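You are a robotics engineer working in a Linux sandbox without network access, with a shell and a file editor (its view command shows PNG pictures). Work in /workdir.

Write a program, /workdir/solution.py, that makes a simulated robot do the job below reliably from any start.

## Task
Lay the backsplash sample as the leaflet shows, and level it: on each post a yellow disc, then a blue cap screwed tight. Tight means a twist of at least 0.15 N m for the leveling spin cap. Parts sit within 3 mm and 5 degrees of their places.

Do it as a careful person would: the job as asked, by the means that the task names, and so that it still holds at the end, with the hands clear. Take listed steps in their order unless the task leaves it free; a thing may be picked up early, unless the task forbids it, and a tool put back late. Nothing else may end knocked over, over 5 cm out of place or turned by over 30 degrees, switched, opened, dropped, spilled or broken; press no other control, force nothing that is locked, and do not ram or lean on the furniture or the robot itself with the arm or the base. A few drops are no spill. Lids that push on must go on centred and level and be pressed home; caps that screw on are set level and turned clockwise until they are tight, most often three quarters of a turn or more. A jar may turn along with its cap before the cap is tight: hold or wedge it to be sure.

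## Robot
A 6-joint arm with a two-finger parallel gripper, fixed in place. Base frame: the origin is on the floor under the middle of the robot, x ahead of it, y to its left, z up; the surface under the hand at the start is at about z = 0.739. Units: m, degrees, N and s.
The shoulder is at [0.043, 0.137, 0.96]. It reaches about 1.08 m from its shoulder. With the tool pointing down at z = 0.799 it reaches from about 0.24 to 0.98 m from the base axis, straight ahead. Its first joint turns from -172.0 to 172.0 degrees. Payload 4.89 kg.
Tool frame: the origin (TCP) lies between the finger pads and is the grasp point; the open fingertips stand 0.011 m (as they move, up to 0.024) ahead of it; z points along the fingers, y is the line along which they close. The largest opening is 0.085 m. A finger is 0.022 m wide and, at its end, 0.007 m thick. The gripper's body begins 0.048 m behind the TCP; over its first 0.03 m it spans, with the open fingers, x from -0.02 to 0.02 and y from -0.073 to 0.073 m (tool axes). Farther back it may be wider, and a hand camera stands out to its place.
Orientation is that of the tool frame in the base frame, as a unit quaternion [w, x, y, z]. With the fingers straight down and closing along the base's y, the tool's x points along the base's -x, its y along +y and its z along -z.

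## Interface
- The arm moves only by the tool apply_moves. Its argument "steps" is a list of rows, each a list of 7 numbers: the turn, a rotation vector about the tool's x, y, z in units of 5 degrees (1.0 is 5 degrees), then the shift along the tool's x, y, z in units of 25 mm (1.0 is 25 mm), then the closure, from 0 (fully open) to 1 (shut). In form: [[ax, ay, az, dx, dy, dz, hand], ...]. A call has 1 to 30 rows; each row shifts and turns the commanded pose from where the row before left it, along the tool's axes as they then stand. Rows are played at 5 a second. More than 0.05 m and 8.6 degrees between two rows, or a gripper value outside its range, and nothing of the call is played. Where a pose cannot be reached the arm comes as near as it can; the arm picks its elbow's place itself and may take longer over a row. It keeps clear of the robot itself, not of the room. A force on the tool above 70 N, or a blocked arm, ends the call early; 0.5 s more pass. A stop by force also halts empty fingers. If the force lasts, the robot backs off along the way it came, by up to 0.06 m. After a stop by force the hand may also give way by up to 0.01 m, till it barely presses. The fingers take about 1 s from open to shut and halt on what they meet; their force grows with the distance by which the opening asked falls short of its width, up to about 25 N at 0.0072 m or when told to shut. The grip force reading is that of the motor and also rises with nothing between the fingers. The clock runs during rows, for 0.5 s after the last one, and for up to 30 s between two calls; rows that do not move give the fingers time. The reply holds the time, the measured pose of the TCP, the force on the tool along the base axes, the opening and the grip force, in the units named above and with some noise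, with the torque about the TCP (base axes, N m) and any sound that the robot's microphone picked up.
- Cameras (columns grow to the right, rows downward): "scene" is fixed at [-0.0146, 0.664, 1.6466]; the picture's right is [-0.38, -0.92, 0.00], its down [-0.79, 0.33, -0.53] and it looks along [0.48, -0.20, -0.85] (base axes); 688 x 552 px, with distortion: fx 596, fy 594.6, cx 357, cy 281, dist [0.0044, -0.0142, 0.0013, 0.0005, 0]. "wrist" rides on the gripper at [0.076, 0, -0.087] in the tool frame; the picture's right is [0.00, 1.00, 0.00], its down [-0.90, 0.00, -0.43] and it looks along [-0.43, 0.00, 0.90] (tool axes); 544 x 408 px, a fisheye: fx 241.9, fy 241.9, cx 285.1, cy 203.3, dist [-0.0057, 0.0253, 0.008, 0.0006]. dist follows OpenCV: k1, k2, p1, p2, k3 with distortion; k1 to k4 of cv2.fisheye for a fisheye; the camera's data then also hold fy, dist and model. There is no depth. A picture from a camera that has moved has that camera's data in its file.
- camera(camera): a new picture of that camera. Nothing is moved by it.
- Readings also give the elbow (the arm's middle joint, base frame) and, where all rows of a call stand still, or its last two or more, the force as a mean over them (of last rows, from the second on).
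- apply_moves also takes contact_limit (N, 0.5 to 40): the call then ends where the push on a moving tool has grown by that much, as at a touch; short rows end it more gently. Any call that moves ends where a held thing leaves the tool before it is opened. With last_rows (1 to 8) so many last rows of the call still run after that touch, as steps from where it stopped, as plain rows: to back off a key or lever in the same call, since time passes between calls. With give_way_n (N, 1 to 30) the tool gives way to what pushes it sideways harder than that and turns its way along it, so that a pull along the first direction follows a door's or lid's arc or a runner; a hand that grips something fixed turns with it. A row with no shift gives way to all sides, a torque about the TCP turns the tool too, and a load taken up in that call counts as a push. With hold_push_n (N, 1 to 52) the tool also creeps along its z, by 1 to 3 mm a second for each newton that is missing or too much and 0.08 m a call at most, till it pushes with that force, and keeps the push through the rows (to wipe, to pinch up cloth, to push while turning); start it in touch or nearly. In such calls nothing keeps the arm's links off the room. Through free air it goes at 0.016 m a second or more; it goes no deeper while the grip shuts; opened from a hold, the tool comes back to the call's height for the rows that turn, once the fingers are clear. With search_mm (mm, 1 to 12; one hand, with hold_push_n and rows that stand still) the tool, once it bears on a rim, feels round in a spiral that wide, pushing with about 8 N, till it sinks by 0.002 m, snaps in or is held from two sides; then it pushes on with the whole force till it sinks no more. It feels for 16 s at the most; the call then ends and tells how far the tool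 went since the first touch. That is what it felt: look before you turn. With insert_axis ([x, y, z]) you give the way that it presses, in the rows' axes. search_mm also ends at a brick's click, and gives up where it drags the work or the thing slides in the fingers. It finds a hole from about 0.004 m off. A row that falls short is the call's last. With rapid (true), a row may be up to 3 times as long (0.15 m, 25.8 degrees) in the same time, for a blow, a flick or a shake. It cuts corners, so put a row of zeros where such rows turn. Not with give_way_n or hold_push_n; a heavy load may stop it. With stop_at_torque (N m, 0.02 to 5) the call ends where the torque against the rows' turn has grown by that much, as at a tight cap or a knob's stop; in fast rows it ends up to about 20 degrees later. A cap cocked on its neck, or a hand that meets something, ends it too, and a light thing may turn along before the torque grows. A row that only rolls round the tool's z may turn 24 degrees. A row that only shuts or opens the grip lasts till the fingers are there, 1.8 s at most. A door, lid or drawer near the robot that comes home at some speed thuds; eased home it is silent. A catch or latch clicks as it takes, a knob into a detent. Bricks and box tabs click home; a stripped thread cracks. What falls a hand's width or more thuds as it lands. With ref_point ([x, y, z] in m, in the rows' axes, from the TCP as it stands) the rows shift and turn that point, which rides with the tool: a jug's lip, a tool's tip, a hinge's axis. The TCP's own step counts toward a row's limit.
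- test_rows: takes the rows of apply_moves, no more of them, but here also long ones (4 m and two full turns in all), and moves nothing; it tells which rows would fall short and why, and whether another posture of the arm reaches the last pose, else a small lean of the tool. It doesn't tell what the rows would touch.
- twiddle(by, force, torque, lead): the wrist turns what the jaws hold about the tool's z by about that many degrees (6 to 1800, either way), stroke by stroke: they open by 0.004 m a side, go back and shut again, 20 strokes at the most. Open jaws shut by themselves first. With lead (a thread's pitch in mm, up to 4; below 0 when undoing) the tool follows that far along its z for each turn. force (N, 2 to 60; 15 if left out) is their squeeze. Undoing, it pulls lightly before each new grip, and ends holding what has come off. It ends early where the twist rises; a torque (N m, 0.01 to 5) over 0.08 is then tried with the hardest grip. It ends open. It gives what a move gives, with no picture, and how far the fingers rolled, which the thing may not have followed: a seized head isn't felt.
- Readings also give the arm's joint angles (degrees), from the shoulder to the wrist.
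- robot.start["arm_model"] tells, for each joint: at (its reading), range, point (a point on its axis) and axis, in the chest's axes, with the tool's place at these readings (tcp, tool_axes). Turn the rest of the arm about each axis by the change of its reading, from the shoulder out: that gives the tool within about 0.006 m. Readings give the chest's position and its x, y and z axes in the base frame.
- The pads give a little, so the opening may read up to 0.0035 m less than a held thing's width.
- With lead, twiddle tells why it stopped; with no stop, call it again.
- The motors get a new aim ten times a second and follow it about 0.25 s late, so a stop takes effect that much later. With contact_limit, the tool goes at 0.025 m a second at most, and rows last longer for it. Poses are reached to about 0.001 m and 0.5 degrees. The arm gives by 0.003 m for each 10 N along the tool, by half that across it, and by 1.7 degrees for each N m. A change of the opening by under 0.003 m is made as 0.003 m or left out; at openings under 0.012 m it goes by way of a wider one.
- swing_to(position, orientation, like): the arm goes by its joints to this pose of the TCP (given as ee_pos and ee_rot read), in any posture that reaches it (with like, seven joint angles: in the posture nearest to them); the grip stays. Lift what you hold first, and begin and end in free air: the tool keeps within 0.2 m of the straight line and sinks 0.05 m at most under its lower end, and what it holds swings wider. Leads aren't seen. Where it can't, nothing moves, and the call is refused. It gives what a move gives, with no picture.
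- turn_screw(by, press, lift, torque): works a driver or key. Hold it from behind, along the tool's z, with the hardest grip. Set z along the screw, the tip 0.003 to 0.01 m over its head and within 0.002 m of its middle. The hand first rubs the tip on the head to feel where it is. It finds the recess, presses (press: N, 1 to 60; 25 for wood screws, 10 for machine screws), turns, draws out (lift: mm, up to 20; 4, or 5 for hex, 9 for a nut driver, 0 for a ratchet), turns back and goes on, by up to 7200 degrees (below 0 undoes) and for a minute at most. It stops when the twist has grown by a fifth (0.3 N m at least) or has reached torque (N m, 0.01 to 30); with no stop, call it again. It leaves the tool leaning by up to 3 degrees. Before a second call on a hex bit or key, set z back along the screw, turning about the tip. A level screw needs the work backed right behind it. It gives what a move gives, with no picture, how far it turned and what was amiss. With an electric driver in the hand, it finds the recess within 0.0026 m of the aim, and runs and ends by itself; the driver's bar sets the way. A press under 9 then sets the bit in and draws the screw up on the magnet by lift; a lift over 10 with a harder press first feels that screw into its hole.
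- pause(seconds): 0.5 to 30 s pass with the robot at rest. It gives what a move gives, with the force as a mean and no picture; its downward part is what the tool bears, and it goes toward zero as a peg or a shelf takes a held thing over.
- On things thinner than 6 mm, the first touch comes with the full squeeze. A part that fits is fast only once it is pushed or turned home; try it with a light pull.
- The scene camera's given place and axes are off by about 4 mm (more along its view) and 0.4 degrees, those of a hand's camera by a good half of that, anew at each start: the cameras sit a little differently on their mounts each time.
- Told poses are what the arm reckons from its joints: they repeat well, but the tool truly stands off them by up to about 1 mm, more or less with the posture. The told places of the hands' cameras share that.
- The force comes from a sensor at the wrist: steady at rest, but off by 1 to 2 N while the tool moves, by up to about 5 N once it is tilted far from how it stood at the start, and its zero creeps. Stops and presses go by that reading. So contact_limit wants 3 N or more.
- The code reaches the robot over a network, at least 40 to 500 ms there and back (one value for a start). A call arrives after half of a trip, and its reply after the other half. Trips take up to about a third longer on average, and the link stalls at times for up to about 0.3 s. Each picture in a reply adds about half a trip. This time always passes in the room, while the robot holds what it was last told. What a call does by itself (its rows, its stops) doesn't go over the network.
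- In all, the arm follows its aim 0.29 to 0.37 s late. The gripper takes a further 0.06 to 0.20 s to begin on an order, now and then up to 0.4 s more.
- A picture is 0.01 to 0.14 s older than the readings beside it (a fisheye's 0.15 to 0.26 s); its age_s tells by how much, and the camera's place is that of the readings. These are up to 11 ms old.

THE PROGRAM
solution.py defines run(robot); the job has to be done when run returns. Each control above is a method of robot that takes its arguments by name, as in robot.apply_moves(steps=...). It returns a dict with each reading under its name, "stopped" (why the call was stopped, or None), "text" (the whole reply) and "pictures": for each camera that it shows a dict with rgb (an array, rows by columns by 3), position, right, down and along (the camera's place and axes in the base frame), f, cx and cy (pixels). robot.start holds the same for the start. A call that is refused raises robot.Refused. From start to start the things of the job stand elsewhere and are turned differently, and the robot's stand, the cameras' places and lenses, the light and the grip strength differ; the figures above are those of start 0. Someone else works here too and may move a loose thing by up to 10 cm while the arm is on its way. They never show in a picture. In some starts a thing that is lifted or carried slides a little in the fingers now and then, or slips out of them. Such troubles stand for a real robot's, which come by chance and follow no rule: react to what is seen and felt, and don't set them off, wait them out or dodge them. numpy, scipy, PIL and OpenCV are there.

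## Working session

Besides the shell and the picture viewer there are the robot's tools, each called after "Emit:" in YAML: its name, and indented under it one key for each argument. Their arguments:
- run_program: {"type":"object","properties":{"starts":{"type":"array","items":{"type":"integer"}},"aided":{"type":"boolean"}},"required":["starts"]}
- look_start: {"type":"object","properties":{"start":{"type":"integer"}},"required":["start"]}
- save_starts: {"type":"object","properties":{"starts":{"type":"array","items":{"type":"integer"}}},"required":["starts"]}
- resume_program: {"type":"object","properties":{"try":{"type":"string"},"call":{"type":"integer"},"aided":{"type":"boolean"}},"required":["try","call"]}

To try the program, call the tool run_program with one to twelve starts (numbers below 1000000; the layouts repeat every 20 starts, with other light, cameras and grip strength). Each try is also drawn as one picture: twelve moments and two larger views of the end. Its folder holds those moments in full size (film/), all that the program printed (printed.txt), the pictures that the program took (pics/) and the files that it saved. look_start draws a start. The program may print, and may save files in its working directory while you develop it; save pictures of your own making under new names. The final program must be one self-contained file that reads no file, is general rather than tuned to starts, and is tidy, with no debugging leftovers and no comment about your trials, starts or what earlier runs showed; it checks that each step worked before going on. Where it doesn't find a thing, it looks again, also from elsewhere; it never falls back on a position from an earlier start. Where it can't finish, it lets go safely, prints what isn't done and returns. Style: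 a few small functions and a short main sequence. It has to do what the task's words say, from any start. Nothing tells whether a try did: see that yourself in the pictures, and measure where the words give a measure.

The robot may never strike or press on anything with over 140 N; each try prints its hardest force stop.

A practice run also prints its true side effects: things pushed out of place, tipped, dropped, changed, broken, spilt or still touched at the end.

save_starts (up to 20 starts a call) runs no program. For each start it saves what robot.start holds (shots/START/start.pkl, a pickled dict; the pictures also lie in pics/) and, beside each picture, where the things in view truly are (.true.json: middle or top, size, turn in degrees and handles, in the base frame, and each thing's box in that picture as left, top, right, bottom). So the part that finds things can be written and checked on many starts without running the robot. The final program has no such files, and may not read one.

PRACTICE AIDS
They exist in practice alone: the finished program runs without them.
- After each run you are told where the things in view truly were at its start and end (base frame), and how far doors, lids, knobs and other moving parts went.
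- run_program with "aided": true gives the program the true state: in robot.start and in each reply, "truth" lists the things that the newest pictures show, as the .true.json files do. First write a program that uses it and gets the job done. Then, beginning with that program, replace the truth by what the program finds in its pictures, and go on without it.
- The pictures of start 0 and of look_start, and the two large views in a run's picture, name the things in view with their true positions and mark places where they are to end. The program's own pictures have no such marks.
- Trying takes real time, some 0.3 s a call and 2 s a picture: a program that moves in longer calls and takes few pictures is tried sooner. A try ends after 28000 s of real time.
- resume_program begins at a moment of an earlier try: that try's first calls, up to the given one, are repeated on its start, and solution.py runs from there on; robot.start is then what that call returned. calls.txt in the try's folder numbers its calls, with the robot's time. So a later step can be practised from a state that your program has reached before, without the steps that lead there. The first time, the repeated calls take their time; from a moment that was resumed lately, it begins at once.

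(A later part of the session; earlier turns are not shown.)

```bash
cd /workdir && cat build.sh && wc -l dev/*.py && cat dev/s1_kit.py && cat dev/s2_vision.py
```

```text
cd /workdir; cat dev/s1_kit.py dev/s2_vision.py dev/s3_arm.py dev/s4_job.py > dev/sol.py
if [ "$1" = clean ]; then cp dev/sol.py solution.py; else cat dev/sol.py dev/debug.py $1 > solution.py; fi
python3 -m py_compile solution.py
    36 dev/base0.py
    68 dev/debug.py
    20 dev/e1.py
    34 dev/e2.py
    35 dev/e3.py
    59 dev/e4.py
    23 dev/e5.py
     6 dev/frame.py
     4 dev/resume.py
   133 dev/s1_kit.py
   323 dev/s2_vision.py
   145 dev/s3_arm.py
   349 dev/s4_job.py
   950 dev/sol.py
    30 dev/vis0.py
  2215 total
"""Lay the backsplash sample: nine tiles, then a disc and a tight cap on each post.

Poses are 4 x 4 matrices in metres. The board's frame lies in the middle of its ribs, on
the floor of the pockets, with x along the rows and y toward the liners. A part's frame
lies in the middle of its top, and the fingers close along its y.
"""
from collections import namedtuple
from itertools import product

import cv2
import numpy as np
from numpy.linalg import inv, norm
from scipy.ndimage import gaussian_filter, gaussian_filter1d, map_coordinates, maximum_filter
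from scipy.optimize import least_squares
from scipy.spatial.transform import Rotation


# ---------------------------------------------------------------- poses

def shift(x=0.0, y=0.0, z=0.0):
    pose = np.eye(4)
    pose[:3, 3] = x, y, z
    return pose


def turn(x=0.0, y=0.0, z=0.0):
    """A turn by a rotation vector in degrees."""
    pose = np.eye(4)
    pose[:3, :3] = cv2.Rodrigues(np.radians([x, y, z]))[0]
    return pose


def nudge(values):
    """A shift and a turn from six numbers."""
    return shift(*values[:3]) @ turn(*values[3:6])


def apply(pose, points):
    return points @ pose[:3, :3].T + pose[:3, 3]


def rotvec(pose):
    return Rotation.from_matrix(pose[:3, :3]).as_rotvec(degrees=True)


def tilt(pose):
    """Degrees between a pose's z and its parent's."""
    return np.degrees(np.arccos(np.clip(pose[2, 2], -1, 1)))


def heading(pose):
    return np.degrees(np.arctan2(pose[1, 0], pose[0, 0]))


def apart(a, b):
    """Level distance between two poses."""
    return norm((a - b)[:2, 3])


def unit(vectors):
    return vectors / (norm(vectors, axis=-1, keepdims=True) + 1e-12)


DOWN = turn(y=180)


# ---------------------------------------------------------------- the kit

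def slab(length, width, depth, radius=0.0015):
    """Corner points of a tile's glaze, which is rounded at its edges."""
    points = []
    for sx, sy, around, up in product((-1, 1), (-1, 1), *[np.radians([0, 30, 60, 90])] * 2):
        x = sx * (length / 2 - radius + radius * np.cos(up) * np.cos(around))
        y = sy * (width / 2 - radius + radius * np.cos(up) * np.sin(around))
        points += [[x, y, radius * (np.sin(up) - 1)], [x, y, -depth]]
    return np.array(points)


def rings(diameter, *heights):
    angles = np.radians(np.arange(0, 360, 10))
    return np.array([[diameter / 2 * np.cos(a), diameter / 2 * np.sin(a), z]
                     for z in heights for a in angles])


# size: along x, along y, high; bite: how far below its top the fingertips take it;
# tint: the mix of red, green and blue in which it stands out; solids: its convex pieces.
Kind = namedtuple("Kind", "name colour size bite tint solids hole")
WHITE = Kind("white tile", "white", (0.15, 0.05, 0.01), 0.0055, (-0.3, 0, 0.8),
             [slab(0.15, 0.05, 0.007)], 0)
GREEN = Kind("green tile", "green", (0.15, 0.05, 0.01), 0.0055, (-1, 1.5, -0.5),
             [slab(0.15, 0.05, 0.007)], 0)
HALF = Kind("half tile", "green", (0.05, 0.0735, 0.01), 0.0055, (-1, 1.5, -0.5),
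            [slab(0.0497, 0.0732, 0.007)], 0)
LINER = Kind("liner", "brown", (0.15, 0.02, 0.015), 0.009, (1.3, -1.7, 0.75),
             [slab(0.15, 0.02, 0.011, 0.0045)], 0)
DISC = Kind("disc", "yellow", (0.04, 0.04, 0.004), 0.008, (0, 1, -1),
            [rings(0.04, -0.0005, -0.0035)], 0.0098)
CAP = Kind("cap", "blue", (0.027, 0.027, 0.022), 0.013, (-0.8, -0.2, 1),
           [rings(0.027, -0.0003, -0.018), rings(0.036, -0.0183, -0.0217)], 0.0098)
KINDS = WHITE, GREEN, HALF, LINER, DISC, CAP

RIB_TOP, TILE_TOP, DISC_TOP, LINER_TOP, CAP_TOP, POST_TOP = 0.0036, 0.01, 0.014, 0.015, 0.036, 0.038
RIBS = ([((-0.153, y), (0.153, y)) for y in (-0.091, -0.038, 0.015, 0.068, 0.091)]
        + [((x, -0.091), (x, 0.091)) for x in (-0.153, 0.153)]
        + [((x, -0.038), (x, 0.015)) for x in (-0.0765, 0.0765)]
        + [((0, -0.091), (0, -0.038)), ((0, 0.015), (0, 0.091))])
POSTS = [(-0.11475, -0.038), (-0.03825, 0.015), (0.03825, -0.038), (0.11475, 0.015)]
THREAD_PITCH_MM = 3

# The leaflet's order: kind, place on the board, and the sidestep that takes a tile past the posts.
NEARER, FARTHER, ASKEW = shift(y=-0.004), shift(y=0.004), turn(z=5)
LEAFLET = [(WHITE, shift(-0.0765, -0.0645, TILE_TOP), NEARER),
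           (WHITE, shift(0.0765, -0.0645, TILE_TOP), NEARER),
           (HALF, shift(-0.11475, -0.0115, TILE_TOP) @ turn(z=90), FARTHER),
           (GREEN, shift(0, -0.0115, TILE_TOP), ASKEW),
           (HALF, shift(0.11475, -0.0115, TILE_TOP) @ turn(z=90), NEARER),
           (WHITE, shift(-0.0765, 0.0415, TILE_TOP), FARTHER),
           (WHITE, shift(0.0765, 0.0415, TILE_TOP), FARTHER),
           (LINER, shift(-0.0765, 0.0795, LINER_TOP), shift()),
           (LINER, shift(0.0765, 0.0795, LINER_TOP), shift()),
           *[(DISC, shift(*post, DISC_TOP) @ turn(z=90), None) for post in POSTS],
           *[(CAP, shift(*post, CAP_TOP) @ turn(z=90), None) for post in POSTS]]


class Trouble(Exception):
    """A step did not work as planned."""


def fingertips(opening):
    """How far ahead of the TCP the fingertips stand; they swing on an arc."""
    return np.sqrt(0.0572 ** 2 - (opening / 2 - 0.006) ** 2) - 0.033


# ---------------------------------------------------------------- pictures

Sighting = namedtuple("Sighting", "quality pose")


class View:
    """One picture, with the means to look up points of the room in it."""

    def __init__(self, picture, tool=None, opening=0.0, errors=np.zeros(8), balance=1.0):
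        self.picture, self.tool, self.opening, self.errors = picture, tool, opening, errors
        self.rgb = (picture["rgb"] * balance).astype(np.float32)
        self.told = shift(*picture["position"])
        axes = np.transpose([picture["right"], picture["down"], picture["along"]])
        self.told[:3, :3] = Rotation.from_matrix(axes).as_matrix()
        self.clear = self.unhidden()

    @property
    def pose(self):
        """The errors are six of the camera's mount and two of its picture's middle."""
        return self.told @ nudge(self.errors)

    def pixels(self, points):
        local, lens, k = apply(inv(self.pose), points), self.picture, self.picture["dist"]
        off_axis = norm(local[..., :2], axis=-1) + 1e-12
        if lens["model"] == "fisheye":
            r = np.arctan2(off_axis, local[..., 2])
            r = r * np.polyval([*k[::-1], 1], r * r)
        else:
            r = np.minimum(off_axis / np.maximum(local[..., 2], 1e-3), 1.2)
            r = r * np.polyval([k[1], k[0], 1], r * r)
        flat = local[..., :2] * (r / off_axis)[..., None]
        return flat * [lens["f"], lens["fy"]] + [lens["cx"], lens["cy"]] + self.errors[6:]

    def unhidden(self):
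        """1 where the picture shows the room, 0 on the gripper and outside the lens."""
        mask = np.zeros(self.rgb.shape[:2], np.float32)
        if self.tool is None:
            return mask + 1
        middle = round(self.picture["cx"]), round(self.picture["cy"])
        cv2.circle(mask, middle, round(1.14 * self.picture["f"]), 1, -1)
        tip, gap = fingertips(self.opening), self.opening / 2
        boxes = [((-0.038, 0.038), (-0.015, 0.015), (-0.08, -0.066))]
        for side in (-1, 1):
            boxes += [((-0.012, 0.012), (side * gap, side * (gap + 0.012)), (tip - 0.04, tip)),
                      ((-0.02, 0.02), (side * gap, side * 0.08), (-0.06, tip - 0.038))]
        for box in boxes:
            corners = self.pixels(apply(self.tool, np.array(list(product(*box)))))
            cv2.fillConvexPoly(mask, cv2.convexHull(corners.astype(np.int32)), 0)
        return cv2.erode(mask, np.ones((5, 5), np.uint8), borderValue=0)

    def shows(self, pixels):
        return sample(self.clear, pixels) > 0.99

    def from_above(self, image, frame, half, step):
        """An image laid flat on a frame's plane, where that is valid, and its coordinates."""
        ticks = np.arange(-half, half, step)
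        x, y = np.meshgrid(ticks, ticks)
        pixels = self.pixels(apply(frame, np.dstack([x, y, 0 * x])))
        return sample(image, pixels), self.shows(pixels), ticks


def sample(image, pixels):
    return map_coordinates(image, [pixels[..., 1], pixels[..., 0]], order=1)


def peaks_across(image, pixels, normals, reach, order):
    """Offset and strength of the best falling edge (order 1) or bright line (order 2)."""
    offsets = np.arange(-reach - 3, reach + 3.1, 0.25)
    profiles = sample(image, pixels[:, None] + offsets[:, None] * normals[:, None])
    response = -gaussian_filter1d(profiles, 2 + 1.5 * order, axis=1, order=order) * 4 ** order
    best = (response * np.exp(-0.5 * (offsets / reach) ** 2))[:, 12:-12].argmax(1) + 12
    rows = np.arange(len(best))
    for _ in range(2):
        best += np.argmax([response[rows, best + i] for i in (-1, 0, 1)], axis=0) - 1
    before, peak, after = (response[rows, best + i] for i in (-1, 0, 1))
    between = np.clip((after - before) / (4 * peak - 2 * before - 2 * after + 1e-9), -1, 1)
    return offsets[best] + 0.25 * between, np.where(peak >= np.maximum(before, after), peak, 0)


# ---------------------------------------------------------------- seeing the board

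def match_board(view, around, half):
    """The likeliest rough pose of the board's ribs in a view, and its score up to 1."""
    step = 0.0025
    flat, valid, ticks = view.from_above(np.log(view.rgb.mean(2) + 20), around, half, step)
    lines = cv2.morphologyEx(flat, cv2.MORPH_TOPHAT, np.ones((5, 5), np.uint8))
    lines = gaussian_filter(np.minimum(lines, 0.2) * valid, 1.2)
    best = (-1, around)
    for angle in range(0, 360, 2):
        template = np.zeros((151, 151), np.float32)
        for rib in RIBS:
            ends = np.array(rib) @ turn(z=angle)[:2, :2].T / step + 75
            cv2.line(template, *np.round(ends * 16).astype(int), 1, shift=4)
        template = gaussian_filter(template, 1.2) - gaussian_filter(template, 4)
        _, score, _, (i, j) = cv2.minMaxLoc(cv2.filter2D(lines, -1, template))
        score /= 0.2 * np.maximum(template, 0).sum()
        if score > best[0]:
            best = score, around @ shift(ticks[i], ticks[j], -RIB_TOP) @ turn(z=angle)
    return best


def rib_points():
    """Points along the ribs, the way each one runs, and the number of its rib."""
    rows = []
    for number, (a, b) in enumerate(np.array(RIBS)):
        for along in np.arange(0.008, norm(b - a) - 0.007, 0.004):
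            rows.append([*(a + along * unit(b - a)), RIB_TOP, *unit(b - a), 0, number])
    rows = np.array(rows)
    return rows[:, :3], rows[:, 3:6], rows[:, 6]


def sight_ribs(view, board, reach):
    """The rib points that a view shows steeply: where they are seen, and how strongly."""
    points, ways, numbers = rib_points()
    pixels = view.pixels(apply(board, points))
    normals = unit(view.pixels(apply(board, points + 0.001 * ways)) - pixels) @ [[0, 1], [-1, 0]]
    rays = (inv(board) @ view.pose)[:3, 3] - points
    steep = np.abs(np.cross(rays, ways)[:, 2]) < 0.65 * rays[:, 2]
    offset, strength = peaks_across(np.log(view.rgb.mean(2) + 20), pixels, normals, reach, 2)
    use = steep & view.shows(pixels)
    seen = pixels + offset[:, None] * normals
    return points[use], seen[use], normals[use], strength[use] > 0.01, numbers[use]


def fit_board(views, board):
    """Refine the board's pose and the views' errors; the quality is that of the worst rib."""
    spread = np.array([0.02, 0.02, 0.02, 3, 0.003, 0.003, 0.005, 0.4, 0.4, 0.4, 1.5, 1.5])

    def placed(x):
        for view in views:
            view.errors = x[4:]
        return board @ shift(*x[:3]) @ turn(z=x[3])

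    def misses(x):
        pose = placed(x)
        return np.concatenate([
            np.where(found, np.sum((view.pixels(apply(pose, points)) - seen) * normals, 1), 9)
            for view, (points, seen, normals, found, _) in zip(views, sightings)])

    x = np.zeros(12)
    for reach in (12, 6, 3, 2):
        sightings = [sight_ribs(view, placed(x), reach) for view in views]
        x = least_squares(lambda x: np.r_[misses(x), 0.3 * x / spread], x,
                          x_scale=spread, loss="soft_l1", f_scale=0.3).x
    fits, numbers = np.abs(misses(x)) < 1, np.concatenate([s[4] for s in sightings])
    return Sighting(min(fits[numbers == n].mean() for n in set(numbers)), placed(x))


def white_balance(view, board):
    """Gains that make the board's floor a neutral grey."""
    floor = np.array(list(product(np.linspace(-0.14, 0.14, 29), np.linspace(-0.08, 0.08, 17), [0])))
    pixels = view.pixels(apply(board, floor))
    grey = np.array([sample(view.rgb[..., i], pixels).mean() for i in range(3)])
    return grey.mean() / grey


# ---------------------------------------------------------------- seeing the parts

# How far a fit seeks edges (pixels) and may stray from its guess (mm and degrees, in the
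# part's axes), and the score of a side that is out of sight.
Leeway = namedtuple("Leeway", "reach spread unseen")
STILL = Leeway(3, (1.5, 0.5, 0.7, 0.3, 0.5, 0.5), 1)
SLID = Leeway(8, (15, 0.5, 3, 0.3, 4, 0.5), 1)
FLAT = Leeway(8, (30, 30, 15, 0.1, 0.1, 20), 0)
FREE = Leeway(8, (30, 30, 15, 8, 8, 20), 0)


def outline(view, kind, pose):
    """Points of a part's outline as a view sees it, and a point just beyond each."""
    eye = (inv(pose) @ view.pose)[:3, 3]
    ahead = unit(-eye)
    across = np.linalg.svd(ahead[None])[2][1:]

    def flatten(points):
        return np.float32((points - eye) @ across.T / ((points - eye) @ ahead)[:, None] * 1000)

    from_below = not kind.hole and eye[2] < -kind.size[2]  # then only the near side shows glaze
    solids = [solid[solid[:, 1] * eye[1] > 0] if from_below else solid for solid in kind.solids]
    hulls = [solid[cv2.convexHull(flatten(solid), returnPoints=False)[:, 0]] for solid in solids]
    points, outward = [], []
    for hull in hulls:
        sides = np.roll(hull, -1, 0) - hull
        ends = np.r_[0, np.cumsum(norm(np.cross(sides, ahead), axis=1))]
        along = np.linspace(0, ends[-1], 60 if kind.hole else 140, endpoint=False)
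        i = np.searchsorted(ends, along, side="right") - 1
        rim = hull[i] + sides[i] * ((along - ends[i]) / np.diff(ends)[i])[:, None]
        out = unit(np.cross(sides[i], rim - eye))
        out *= np.sign(np.sum(out * (rim - hull.mean(0)), 1))[:, None]
        others = [flatten(other) for other in hulls if other is not hull]
        free = [all(cv2.pointPolygonTest(o, p, False) < 0 for o in others) for p in flatten(rim)]
        points.append(rim[free])
        outward.append(out[free])
    if kind.hole and abs(ahead[2]) > 0.3:
        rim = rings(kind.hole, 0 if eye[2] > 0 else -kind.size[2])[::2]
        inward = -unit(rim * [1, 1, 0])
        sharp = (np.sum(inward * (rim - eye), 1) > 0) | (kind.size[2] > kind.hole)
        points.append(rim[sharp])
        outward.append(inward[sharp])
    return np.vstack(points), np.vstack(outward)


def fit_part(view, kind, guess, leeway):
    """Pull a part's outline onto a view's edges; the quality is the share that fits."""
    image, pose, moved = view.rgb @ np.float32(kind.tint), guess, np.zeros(6)
    steps = np.array([0.001, 0.001, 0.001, 1, 1, 0 if kind.hole else 1])
    stiffness = np.diag(3 / np.square(leeway.spread))
    for reach in np.minimum((8, 6, 4, 3, 2, 2), leeway.reach):
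        points, outward = outline(view, kind, pose)
        pixels = view.pixels(apply(pose, points))
        shown = view.shows(pixels)
        if shown.mean() < 0.3:
            return Sighting(0, guess)
        points, outward, pixels = points[shown], outward[shown], pixels[shown]
        normals = unit(view.pixels(apply(pose, points + 1e-4 * outward)) - pixels)
        offset, strength = peaks_across(image, pixels, normals, reach, 1)
        trust = np.clip(strength / np.clip(0.4 * np.percentile(strength, 80), 3, 8), 0, 1) ** 2
        slopes = np.transpose([
            np.sum((view.pixels(apply(pose @ nudge(0.1 * step), points)) - pixels) * normals, 1) * 10
            for step in np.diag(steps)])
        x, y, _ = (outward @ upper_face(kind, pose)[0][:3, :3]).T
        sides = np.round(np.arctan2(y, x) / (np.pi / 2)).astype(int) % 4
        sides[norm(points[:, :2], axis=1) < kind.hole] = 4
        weight, change = trust * len(sides) / (2 * np.bincount(sides)[sides] + len(sides) / 8), np.zeros(6)
        for slack in (reach, reach / 2, reach / 4, reach / 5):
            weighted = slopes.T * weight / (1 + ((offset - slopes @ change) / slack) ** 2)
            change = np.linalg.solve(weighted @ slopes + stiffness, weighted @ offset - stiffness @ moved)
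        pose, moved = pose @ nudge(change * steps), moved + change
    fits = trust * np.exp(-0.5 * (offset - slopes @ change) ** 2)
    weakest = min(fits[sides == s].mean() if np.sum(sides == s) > 2 else leeway.unseen
                  for s in {0, 1, 2, 3, *sides})
    return Sighting(min(fits.mean(), 0.3 + weakest), pose)


def upper_face(kind, part):
    """The frame of the face that a tile turns up, in its own frame, and its size seen that way."""
    roll = 0 if kind.hole else 90 * round(np.degrees(np.arctan2(-part[2, 1], part[2, 2])) / 90)
    length, width, height = kind.size
    size = (length, height, width) if roll % 180 else kind.size
    return shift(z=-height / 2) @ turn(x=roll) @ shift(z=size[2] / 2), size


def colour_at(view, kind, pose):
    """The name of the colour where a part seems to lie; glare may pale some of it."""
    face, size = upper_face(kind, pose)
    grid = np.array(list(product(*[np.linspace(-0.35, 0.35, 9)] * 2, [-0.3 if kind.hole else 0])))
    pixels = view.pixels(apply(pose @ face, grid * size))
    pixels = pixels[view.shows(pixels)]
    if len(pixels) < 30:
        return None
    r, g, b = (np.log(sample(cv2.blur(view.rgb[..., i], (3, 3)), pixels) + 8) for i in range(3))
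    tests = {"blue": (b - g > 0.12) & (b - r > 0.25),
             "green": (g - r > 0.04) & (2 * g - r - b > 0.08) & (g - b > 0.2 * (g - r)),
             "brown": r - g > 0.3,
             "yellow": (g - b > 0.12) & (g - b > 1.5 * (r - g)),
             "white": (np.abs(r - g) < 0.08) & (np.abs(b - g) < 0.1)}
    return next((name for name, passed in tests.items() if passed.mean() > 0.3), None)


def best_fit(view, kind, guesses, leeway, enough=0.85):
    """The best sighting from some guesses, tried in turn until one fits well."""
    best = Sighting(0, guesses[0])
    for guess in guesses:
        found = fit_part(view, kind, guess, leeway)
        stayed = norm((found.pose - guess)[:3, 3]) < 0.04
        if found.quality > best.quality + 0.02 and stayed and colour_at(view, kind, found.pose) == kind.colour:
            best = found
        if best.quality > enough:
            break
    return best


def ways_to_lie(kind):
    """The turns by which a part may have tipped over."""
    if kind is CAP:
        tips = [*product((30,), range(0, 360, 90)), *product((104,), range(0, 360, 45)), (180, 0)]
        return [turn(z=way) @ turn(y=tip) for tip, way in tips]
    if kind is LINER:
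        return [turn(x=90), turn(x=-90)]
    return [turn(x=20), turn(x=-20), turn(y=12), turn(y=-12)]


def foot_first(view, liner):
    """A liner on its side, mirrored if need be so that its pale foot lies where the view has it."""
    foot = np.array([[x, 0.01 * np.sign(liner[2, 1]), -0.013] for x in np.linspace(-0.06, 0.06, 25)])
    return max(liner, liner @ shift(z=-0.011) @ turn(y=180),
               key=lambda pose: sample(view.rgb[..., 1], view.pixels(apply(pose, foot))).mean())


def fit_loose(view, kind, guess):
    """The best sighting of a loose part near a guess: lying flat, unless tipped fits clearly better."""
    top = shift(z=kind.size[2] / 2)
    middle = shift(*(guess @ inv(top))[:3, 3]) @ turn(z=heading(guess))
    flat = best_fit(view, kind, [shift(z=z) @ middle @ top for z in (0, -0.012, 0.012)], FLAT)
    tipped = [middle @ way @ top for way in ways_to_lie(kind)]
    glaze = kind._replace(tint=(1.2, -1.5, 0.3)) if kind is LINER else kind  # blind to the pale foot
    free = best_fit(view, glaze, [flat.pose, guess] + tipped, FREE)
    if free.quality < flat.quality + 0.08:
        return flat
    return free._replace(pose=foot_first(view, free.pose)) if kind is LINER and tilt(free.pose) > 60 else free


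def likely_poses(view, kind, around):
    """Where something of a kind's shape and colour shows in a view, about a level frame."""
    step = 0.002
    flat, valid, ticks = view.from_above(view.rgb @ np.float32(kind.tint), around, 0.3, step)
    flat = cv2.morphologyEx(flat, cv2.MORPH_CLOSE if kind.hole else cv2.MORPH_OPEN,
                            np.ones((7, 7) if kind.hole else (3, 3), np.uint8))
    rise = np.array(np.gradient(gaussian_filter(flat, 1.2)))
    rise *= cv2.erode(np.uint8(valid), np.ones((7, 7), np.uint8)) / (norm(rise, axis=0) + 2)
    inflow = np.float32(-np.gradient(rise[0], axis=0) - np.gradient(rise[1], axis=1))
    x, y = np.meshgrid(*[np.arange(-41, 42) * step] * 2)
    length, width, _ = np.ptp(np.vstack(kind.solids), axis=0)
    angles, scores = [0] if kind.hole else range(0, 180, 3), []
    for angle in angles:
        u, v = np.abs(np.tensordot(turn(z=-angle)[:2, :2], [x, y], 1))
        inside = width / 2 - np.hypot(u, v) if kind.hole else np.minimum(length / 2 - u, width / 2 - v)
        girth = np.pi * width if kind.hole else 2 * (length + width)
        scores.append(cv2.filter2D(inflow, -1, np.clip(inside / step + 0.5, 0, 1)) * step / girth)
    score, which = np.max(scores, 0), np.argmax(scores, 0)
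    tops = np.argwhere((score == maximum_filter(score, 9)) & (score > 0.22))
    poses = [around @ shift(ticks[i], ticks[j]) @ turn(z=angles[which[j, i]])
             for j, i in sorted(tops, key=lambda top: -score[tuple(top)])[:60]]
    return [pose for pose in poses if colour_at(view, kind, pose) == kind.colour]
```

```bash
cd /workdir && cat dev/s3_arm.py && cat dev/s4_job.py
```

```text
# ---------------------------------------------------------------- the arm

SHOULDER = np.array([0.06, 0.0, 0.96])
WIDEST = 0.085


def posture(tools):
    """First joint, last joint and stretch of the arm for tool poses."""
    x, y, z, tcp = np.moveaxis(tools[..., :3, :], -1, 0)
    wrist = tcp - 0.242 * z - SHOULDER
    first = (np.arctan2(wrist[..., 1], wrist[..., 0])
             - np.arcsin(np.minimum(0.127 / norm(wrist[..., :2], axis=-1), 1)))
    aside = np.stack([-np.sin(first), np.cos(first), 0 * first], -1)
    outward = unit(np.cross(z, aside))
    last = np.arctan2(np.sum(outward * y, -1), -np.sum(outward * x, -1))
    return np.degrees(first), np.degrees(last), norm(wrist - 0.1 * outward - 0.127 * aside, axis=-1)


def reachable(tools, spare=0.0):
    _, last, stretch = posture(tools)
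    return (np.abs(last) < 170 - 500 * spare) & (0.2 < stretch) & (stretch < 0.81 - spare)


def within_reach(tool):
    """A tool pose, drawn toward the robot as far as the arm's length demands."""
    while posture(tool)[2] > 0.812:
        tool = shift(*-0.002 * unit(tool[:2, 3] - SHOULDER[:2])) @ tool
    return tool


def path(start, end, step):
    """Poses along a straight move that turns the way the last joint allows."""
    def split(pose):
        x, y, z, w = Rotation.from_matrix((pose @ DOWN)[:3, :3]).as_quat()
        spin = np.degrees(2 * np.arctan2(z, w))
        first, last, _ = posture(pose)
        spin += 360 * np.round((first - last - spin) / 360)
        return np.r_[pose[:3, 3], rotvec(pose @ DOWN @ turn(z=-spin)), spin]

    a, b = split(start), split(end)
    count = max(1, norm((b - a)[:3]) / step, (norm((b - a)[3:6]) + abs(b[6] - a[6])) / 8)
    return [nudge(v) @ turn(z=v[6]) @ DOWN for v in np.linspace(a, b, int(np.ceil(count)) + 1)[1:]]


class Arm:
    """Checked moves in the base frame, and pictures from the hand."""

    def __init__(self, robot):
        self.robot, self.reading = robot, robot.start
        self.aim, self.closure = self.pose, max(0.0, 1 - self.opening / WIDEST)
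        self.errors, self.balance = np.zeros(8), 1.0
        self.held = None  # the pose of the part in the fingers, in the tool's frame

    @property
    def pose(self):
        pose = shift(*self.reading["ee_pos"])
        pose[:3, :3] = Rotation.from_quat(np.roll(self.reading["ee_rot"], -1)).as_matrix()
        return pose

    @property
    def opening(self):
        return self.reading["opening"]

    def call(self, control, **arguments):
        """Use a control that may leave the arm's aim at wherever the tool got to."""
        self.reading = getattr(self.robot, control)(**arguments)
        self.aim = self.pose
        if self.opening < 0.003:
            self.held = None
        return self.reading

    def play(self, targets, step, **options):
        """Go through the targets; returns why the robot stopped short, if it did."""
        poses = [self.aim]
        for target in targets:
            if not reachable(target, -0.005):
                raise Trouble("a place is out of reach")
            poses += path(poses[-1], target, step) + [target]
        changes = [inv(a) @ b for a, b in zip(poses, poses[1:])]
        rows = [np.r_[rotvec(c) / 5, c[:3, 3] / 0.025, self.closure].tolist() for c in changes]
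        for first in range(0, len(rows), 30):
            if self.call("apply_moves", steps=rows[first:first + 30], **options)["stopped"]:
                return self.reading["stopped"]
        self.aim = targets[-1]
        return None

    def move(self, *targets, step=0.04):
        """Move through free air."""
        stopped = self.play(targets, step)
        miss = inv(self.aim) @ self.pose
        if stopped or norm(miss[:3, 3]) > 0.006 or norm(rotvec(miss)) > 3:
            self.aim = self.pose
            raise Trouble(stopped or "the arm fell short of its aim")
        self.aim = self.aim @ nudge(0.6 * np.r_[miss[:3, 3], rotvec(miss)])

    def settle(self, target, step=0.01, within=0.0005):
        """Move, then take out what the joints' friction has left over."""
        for _ in range(4):
            self.move(target, step=step)
            if apart(self.pose, target) < within:
                break

    def feel(self, *targets, force=6, step=0.002):
        """Move gently; True if the hand touched something on the way."""
        stopped = self.play(targets, step, contact_limit=force)
        if stopped and "force" not in stopped:
            raise Trouble(stopped)
        return bool(stopped)

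    def rise(self, height):
        """Go up to a height, and inward as far as the reach demands."""
        if height > self.aim[2, 3] + 0.002:
            self.move(within_reach(shift(z=height - self.aim[2, 3]) @ self.aim), step=0.02)

    def spread(self, opening):
        """Have the fingers go to an opening during the next move."""
        self.closure = float(np.clip(1 - opening / WIDEST, 0, 1))

    def grip(self, opening, at=None):
        self.spread(opening)
        self.play([self.aim if at is None else at] * 2, 1)

    def release(self, by, at=None):
        self.held = None
        self.grip(self.opening + by, at)

    def look(self):
        picture = self.robot.camera(camera="wrist")["pictures"]["wrist"]
        return View(picture, self.pose, self.opening, self.errors, self.balance)


def bearing(pose):
    """Direction in degrees from the shoulder to a pose."""
    x, y, _ = pose[:3, 3] - SHOULDER
    return np.degrees(np.arctan2(y, x))


def viewpoint(spot, height):
    """A tool pose from which the hand camera looks down on a spot, or as near as it gets."""
    tool = shift(*spot[:3, 3]) @ turn(z=bearing(spot)) @ shift(0.04, 0, height) @ DOWN
    while posture(tool)[2] > 0.8:
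        tool = tool @ shift(x=0.005, z=-0.0005) @ turn(y=-1)
    return tool


# ---------------------------------------------------------------- finding the board

def glimpse_board(arm):
    """A view from above the board and its pose there, led by either camera."""
    table = shift(0.45, 0, SHOULDER[2] - 0.195)
    height = arm.pose[2, 3] - table[2, 3]
    for way in (0, 45, -45, 90, -90):
        scene = View(arm.robot.camera(camera="scene")["pictures"]["scene"])
        for source in (scene, arm.look()):
            score, rough = match_board(source, table, 0.75)
            above = [rough @ turn(z=a) @ shift(0.02, 0, 0.2) @ DOWN for a in (0, 180)]
            above = max(above, key=lambda tool: posture(tool)[1])
            if score < 0.2 or not reachable(above):
                continue
            arm.move(above)
            view = arm.look()
            rough = match_board(view, rough @ shift(z=RIB_TOP), 0.28)[1]
            flipped = rough @ shift(y=-0.023) @ turn(z=180)
            found = max((fit_board([view], pose) for pose in (rough, flipped)), key=lambda f: f.quality)
            if found.quality > 0.5:
                return view, found.pose
        arm.move(viewpoint(turn(z=way) @ table, height))
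    raise Trouble("the board is not to be seen")


def measure_board(arm):
    """The board's exact pose; views from all round also calibrate the hand camera."""
    view, board = glimpse_board(arm)
    views = [view]
    for x, y, spin, lean in ((0.09, 0, 0, 0), (0.03, 0, 0, 25), (-0.03, 0, 0, 0), (-0.05, 0.04, 90, 0),
                             (0.05, -0.02, 90, -28), (-0.05, 0, 180, 0)):
        arm.move(board @ shift(x, y, 0.085) @ turn(z=spin) @ DOWN @ turn(y=lean))
        arm.robot.pause(seconds=0.5)
        views.append(arm.look())
    found = fit_board(views, board)
    if found.quality < 0.5:
        raise Trouble("the views of the board disagree")
    arm.errors, arm.balance = view.errors, white_balance(view, found.pose)
    return found.pose


# ---------------------------------------------------------------- finding the parts

CLEAR = 0.082  # height of the TCP over the board at which fingers and parts clear the posts
LEAFLET_FOOT = 0.225  # the leaflet's stand rises beyond this y of the board
LOOKOUTS = [(-0.33, 0.02), (0.35, 0), (0, 0), (-0.17, 0.1), (0.17, 0.1), (-0.38, 0.16), (0.38, 0.18),
            (0.38, -0.15), (0.12, -0.2), (-0.12, -0.2), (-0.35, -0.13), (-0.5, 0), (0.52, 0)]


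class Job:
    """What is known about the work: the board, the parts in place and the loose ones last seen."""

    def __init__(self, arm, board):
        self.arm, self.board = arm, board
        self.placed, self.leads = [], {kind.name: [] for kind in KINDS}
        for x, y in LOOKOUTS[:2]:
            spot = board @ shift(x, y)
            view = self.look_at(spot)
            for kind in KINDS:
                self.leads[kind.name] += self.loose(view, kind, spot, 0.75)

    def height(self, pose):
        return pose[2, 3] - self.board[2, 3]

    def clear_out(self):
        self.arm.rise(self.board[2, 3] + CLEAR)

    def look_at(self, spot):
        """A view from above a spot, with the hand open and well off the leaflet."""
        x, y = (inv(self.board) @ spot)[:2, 3]
        self.clear_out()
        self.arm.spread(WIDEST)
        self.arm.move(viewpoint(self.board @ shift(x, min(y, LEAFLET_FOOT - 0.03)), 0.17))
        return self.arm.look()

    def may_be_loose(self, kind, pose):
        x, y, z = (inv(self.board) @ pose)[:3, 3]
        return (y < LEAFLET_FOOT + np.clip(abs(x - 0.02) - 0.22, 0.01, 0.12) and -0.035 < z < 0.065
                and all(apart(pose, place) > 0.012 for other, place in self.placed if other is kind))

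    def loose(self, view, kind, spot, least, hints=()):
        """The loose parts of a kind that a view shows with some least quality, nearest to a spot first."""
        level = shift(*spot[:2, 3], self.board[2, 3] + 0.003)
        guesses = [pose for pose in likely_poses(view, kind, level) if self.may_be_loose(kind, pose)]
        parts = []
        for guess in [*hints, *guesses[:12]]:
            if all(apart(guess, part) > 0.015 for part in parts):
                quality, pose = fit_loose(view, kind, guess)
                new = all(apart(pose, part) > 0.015 for part in parts)
                if quality > least and new and self.may_be_loose(kind, pose):
                    parts.append(pose)
        return sorted(parts, key=lambda part: apart(part, spot))

    def search(self, kind):
        """Look for a kind under the hand and then all round; doubtful sightings are a last resort."""
        here = self.arm.pose
        spots = [here @ shift(x=x) for x in (0, -0.08, 0.08)]
        views = []
        for spot in spots + [self.board @ shift(x, y) for x, y in LOOKOUTS]:
            views.append((self.look_at(spot), spot))
            if parts := self.loose(views[-1][0], kind, spot, 0.7):
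                return parts
        if parts := [part for view, spot in views for part in self.loose(view, kind, spot, 0.5)]:
            return parts
        raise Trouble(f"no loose {kind.name} is to be seen")


# ---------------------------------------------------------------- taking parts up

def hover_over(tool):
    return shift(z=0.03) @ tool @ shift(z=-0.02)


def lowest_tip(tool, opening):
    corners = product((-0.011, 0.011), (-opening / 2 - 0.007, opening / 2 + 0.007), [fingertips(opening)])
    return apply(tool, np.array(list(corners)))[:, 2].min()


def as_held(kind, part, tool):
    """A part's pose in the tool's frame once the pads have squared and centred it."""
    x, y, _ = (inv(part) @ tool)[:3, 1]
    spin = np.degrees(np.arctan2(-x, y))
    part = part @ turn(z=spin if kind.hole else 180 * np.round(spin / 180))
    face, (_, width, _) = upper_face(kind, part)
    held, pads = inv(tool) @ part, shift(z=fingertips(width) - kind.bite / 2)
    held = pads @ turn(x=-np.degrees(np.arcsin((held @ face)[1, 2]))) @ inv(pads) @ held
    return shift(y=-(held @ face)[1, 3]) @ held


def choose_grasp(kind, part, others, failed):
    """The most upright tool pose on a part that is in reach, relative to the part."""
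    face, (_, width, height) = upper_face(kind, part)
    spins = range(0, 360, 15 if kind.hole else 180)
    angles = np.array(list(product(spins, range(-180, 180, 4), range(-28, 29, 4))))
    grasps = np.tile(np.eye(4), (len(angles), 1, 1))
    grasps[:, :3, :3] = Rotation.from_euler("ZYX", angles + [0, 180, 0], degrees=True).as_matrix()
    pivot = min(kind.bite, height) / 2 + 0.001
    along = 0 if kind.hole else kind.size[0] * (0, 0, 0.14, -0.14, 0.27, -0.27)[len(failed) % 6]
    grasps = face @ shift(along, 0, -pivot) @ grasps @ shift(z=kind.bite - pivot - fingertips(width))
    tools = part @ grasps
    camera_up, fingers_askew = np.degrees(np.arcsin(np.clip(tools[:, 2, :2].T, -1, 1)))
    lean = np.degrees(np.arccos(np.clip(-tools[:, 2, 2], -1, 1)))
    usable = (reachable(tools, 0.004) & reachable(hover_over(tools), 0.004)
              & (lean < 50) & (camera_up > -22))
    cost = (np.abs(angles[:, 1]) + 3 * np.abs(angles[:, 2]) + 0.6 * lean + np.abs(fingers_askew)
            + 0.02 * np.abs(posture(tools)[1] - 30))
    for other in others if kind.hole else []:
        x, y, _ = np.abs((inv(tools) @ other)[:, :3, 3].T)
        cost += 1500 * np.clip(np.minimum(0.035 - x, width / 2 + 0.05 - y), 0, 0.02)
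    for tool in failed:
        cost += 15 * (tools[:, :3, 1] @ tool[:3, 1]) ** 8
    if not usable.any():
        raise Trouble(f"a {kind.name} lies out of reach")
    return grasps[np.argmin(np.where(usable, cost, np.inf))]


def approach(job, kind, failed):
    """Hover over a loose part until a close look confirms it; returns it and the tool's pose on it."""
    arm, leads = job.arm, job.leads[kind.name]
    if not leads:
        leads += job.search(kind)
    part, others = leads.pop(0), leads
    hover = None
    for _ in range(6):
        tool = part @ choose_grasp(kind, part, others, [t for t in failed if apart(t, part) < 0.06])
        if hover is not None and norm((hover - hover_over(tool))[:3, 3]) < 0.008:
            return part, tool
        hover = hover_over(tool)
        job.clear_out()
        arm.spread(max(kind.size[1] + 0.014, 0.046))
        arm.move(within_reach(shift(z=max(0, CLEAR - job.height(hover))) @ hover), hover)
        parts = job.loose(arm.look(), kind, part, 0.6, hints=[part])
        if not parts:
            raise Trouble(f"a {kind.name} is not where it was seen")
        part, *others = parts
    raise Trouble(f"the looks at a {kind.name} disagree")


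def pick(job, kind, failed):
    """Take up a loose part, and note in the arm how it is held."""
    arm = job.arm
    part, tool = approach(job, kind, failed)
    face, (_, width, height) = upper_face(kind, part)
    failed.append(tool)
    arm.spread(width + (0.018 if kind is CAP else 0.012))
    arm.move(hover_over(tool))
    arm.settle(tool @ shift(z=-kind.bite - 0.006), within=0.0007)
    swing = shift(z=fingertips(width) - fingertips(arm.opening))
    if arm.feel(tool @ swing, step=0.004):
        planned, tool = tool, arm.pose @ inv(swing) @ shift(z=-0.0004)
        if norm((tool - planned)[:3, 3]) > kind.bite - min(height / 3, 0.005):
            raise Trouble(f"something is in the fingers' way at a {kind.name}")
    arm.move(tool)
    arm.grip(0)
    if not -0.004 < arm.opening - width < (0.011 if kind is CAP else 0.003):
        arm.grip(width + 0.015)
        raise Trouble(f"the fingers missed a {kind.name}")
    failed.pop()
    arm.held = as_held(kind, part, arm.pose)
    job.clear_out()
    look_in_hand(arm, kind)


def look_in_hand(arm, kind):
    """See where a held part sits in the fingers now; it may have slid or swung."""
    view, grip = arm.look(), shift(z=fingertips(arm.opening) - 0.004)
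    found = best_fit(view, kind, [arm.pose @ arm.held], STILL)
    if found.quality < 0.8:
        slips = [shift(), shift(z=0.005)] + [slip for sign in (1, -1) for slip in (
            shift(x=sign * 0.007), turn(y=sign * 12), shift(x=sign * 0.015), turn(y=sign * 28))]
        slid = best_fit(view, kind, [arm.pose @ grip @ slip @ inv(grip) @ arm.held for slip in slips], SLID)
        found = slid if slid.quality > found.quality + 0.1 else found
    if found.quality < 0.45:
        raise Trouble(f"the {kind.name} is not in the fingers as it should be")
    arm.held = inv(arm.pose) @ found.pose


def set_aside(job, kind):
    """Stand a held part on the table before the board, as upright as the hand can."""
    arm = job.arm
    x, y, z = arm.held[:3, 2]
    roll = np.clip(-np.degrees(np.arcsin(y)), -52, 52)
    pitch = np.clip(np.degrees(np.arctan2(x, -z)), -25, 45) if abs(roll) < 45 else 0
    spin = 90 if kind.hole or kind is HALF or abs(roll) > 45 else 0
    tool = job.board @ shift(0.06, -0.23, CLEAR) @ turn(z=spin) @ DOWN @ turn(x=roll) @ turn(y=pitch)
    job.clear_out()
    arm.move(shift(*(tool - arm.aim)[:3, 3]) @ arm.aim, tool)
    body = np.vstack(kind.solids) if kind.hole else slab(*kind.size)
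    drop = min(apply(tool @ arm.held, body)[:, 2].min(), lowest_tip(tool, arm.opening)) - job.board[2, 3]
    arm.move(shift(z=-drop) @ tool)
    arm.feel(shift(z=-drop - 0.04) @ tool, force=5)
    if abs(roll) > 45:  # the lower finger stays put and is then drawn out level from under the part
        arm.release(0.006, arm.pose @ shift(y=-0.003 * np.sign(roll)))
        arm.move(shift(*-0.04 * tool[:2, 2], 0.002) @ arm.aim, step=0.003)
    else:
        arm.release(0.02, shift(z=0.001) @ arm.pose)
        arm.move(arm.aim @ shift(z=-0.03), step=0.01)
    job.leads[kind.name].clear()


# ---------------------------------------------------------------- putting parts in place

def lay_tile(job, kind, place, sidestep):
    """Lower a tile past the posts and let it go just over its pocket's floor."""
    arm = job.arm
    pivot = shift(*(place - job.board)[:3, 3]) @ job.board
    for _ in range(3):
        beside = pivot @ sidestep @ inv(pivot) @ place @ inv(arm.held)
        arm.move(shift(z=max(POST_TOP + 0.008, CLEAR - job.height(beside))) @ beside)
        touched = arm.feel(shift(z=0.019) @ beside, step=0.004)
        if not touched:
            look_in_hand(arm, kind)
            tool = place @ inv(arm.held)
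            lift = max(0.001, job.board[2, 3] + TILE_TOP + 0.0003 - lowest_tip(tool, arm.opening))
            arm.settle(shift(z=kind.size[2] + 0.003) @ tool, step=0.003)
            arm.feel(shift(z=lift) @ tool)
            if (arm.pose - tool)[2, 3] < lift + 0.003:
                arm.release(0.007)
                return
        job.clear_out()
        look_in_hand(arm, kind)
    raise Trouble(f"a {kind.name} would not go into its pocket")


def press_tile(job, kind, place):
    """Feel that a tile lies on the floor, rubbing it about if it rides on a rib."""
    arm = job.arm
    opening = kind.size[1] - 0.02
    top = place @ DOWN @ shift(z=-fingertips(opening))
    arm.rise(top[2, 3] + 0.016)
    arm.spread(opening)
    arm.move(shift(z=0.016) @ top)
    for radius in (0.0015, 0.003, None):
        arm.feel(shift(z=-0.003) @ top)
        proud = (arm.pose - top)[2, 3]
        if abs(proud) < 0.0014:
            return
        if not radius or not 0 < proud < 0.007:
            raise Trouble(f"a {kind.name} does not lie flat in its pocket")
        pressed = shift(z=proud - 0.0015) @ top
        arm.feel(*[pressed @ shift(*point) for point in rings(2 * radius, 0)[::4]], pressed, force=15)
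        arm.rise(top[2, 3] + proud + 0.004)


def thread(job, kind, place):
    """Slip a disc or a cap over its post, as far down as it goes, and let go."""
    arm = job.arm
    over = POST_TOP - job.height(place) + kind.size[2]
    tool = place @ inv(arm.held)
    arm.move(shift(z=max(over + 0.012, CLEAR - job.height(tool))) @ tool)
    for dx, dy in ((0, 0), (0, 0), (0.0015, 0), (-0.0015, 0), (0, 0.001), (0, -0.001)):
        look_in_hand(arm, kind)
        tool = place @ shift(dx, dy) @ inv(arm.held)
        lift = max(0.001, job.board[2, 3] + TILE_TOP + 0.001 - lowest_tip(tool, arm.opening))
        arm.settle(shift(z=over + 0.004) @ tool)
        arm.feel(shift(z=lift) @ tool, force=5)
        if (arm.pose - tool)[2, 3] < over - 0.007:
            arm.release(0.01)
            return
        arm.rise(tool[2, 3] + over + 0.012)
    raise Trouble(f"a {kind.name} would not go over its post")


def tighten(job, place):
    """Screw down the cap that stands on a post."""
    arm = job.arm
    arm.settle(shift(*place[:2, 3], arm.pose[2, 3]) @ turn(z=heading(place)) @ DOWN)
    for _ in range(3):
        reply = arm.call("twiddle", by=1800, force=15, torque=0.25, lead=THREAD_PITCH_MM)
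        print(reply["text"])
        if reply["stopped"]:
            break
    job.clear_out()


def fit(job, kind, place, sidestep):
    """Get one part into its place, starting over when something goes wrong."""
    arm, failed = job.arm, []
    job.leads[kind.name].sort(key=lambda lead: apart(lead, place))
    for _ in range(8):
        try:
            if arm.held is not None:
                set_aside(job, kind)
            pick(job, kind, failed)
            if tilt(arm.held @ DOWN) > (20 if kind is DISC else 6):
                continue
            if kind.hole:
                thread(job, kind, place)
                if kind is CAP:
                    tighten(job, place)
            else:
                lay_tile(job, kind, place, sidestep)
                press_tile(job, kind, place)
            job.clear_out()
            arm.look()
            job.placed.append((kind, place))
            return
        except Trouble as trouble:
            print(f"Trying again: {trouble}")
            job.leads[kind.name].clear()
    raise Trouble(f"a {kind.name} could not be put in its place")


def run(robot):
    arm = Arm(robot)
    job = Job(arm, measure_board(arm))
    for kind, place, sidestep in LEAFLET:
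        fit(job, kind, job.board @ place, sidestep)
    job.look_at(job.board)
```

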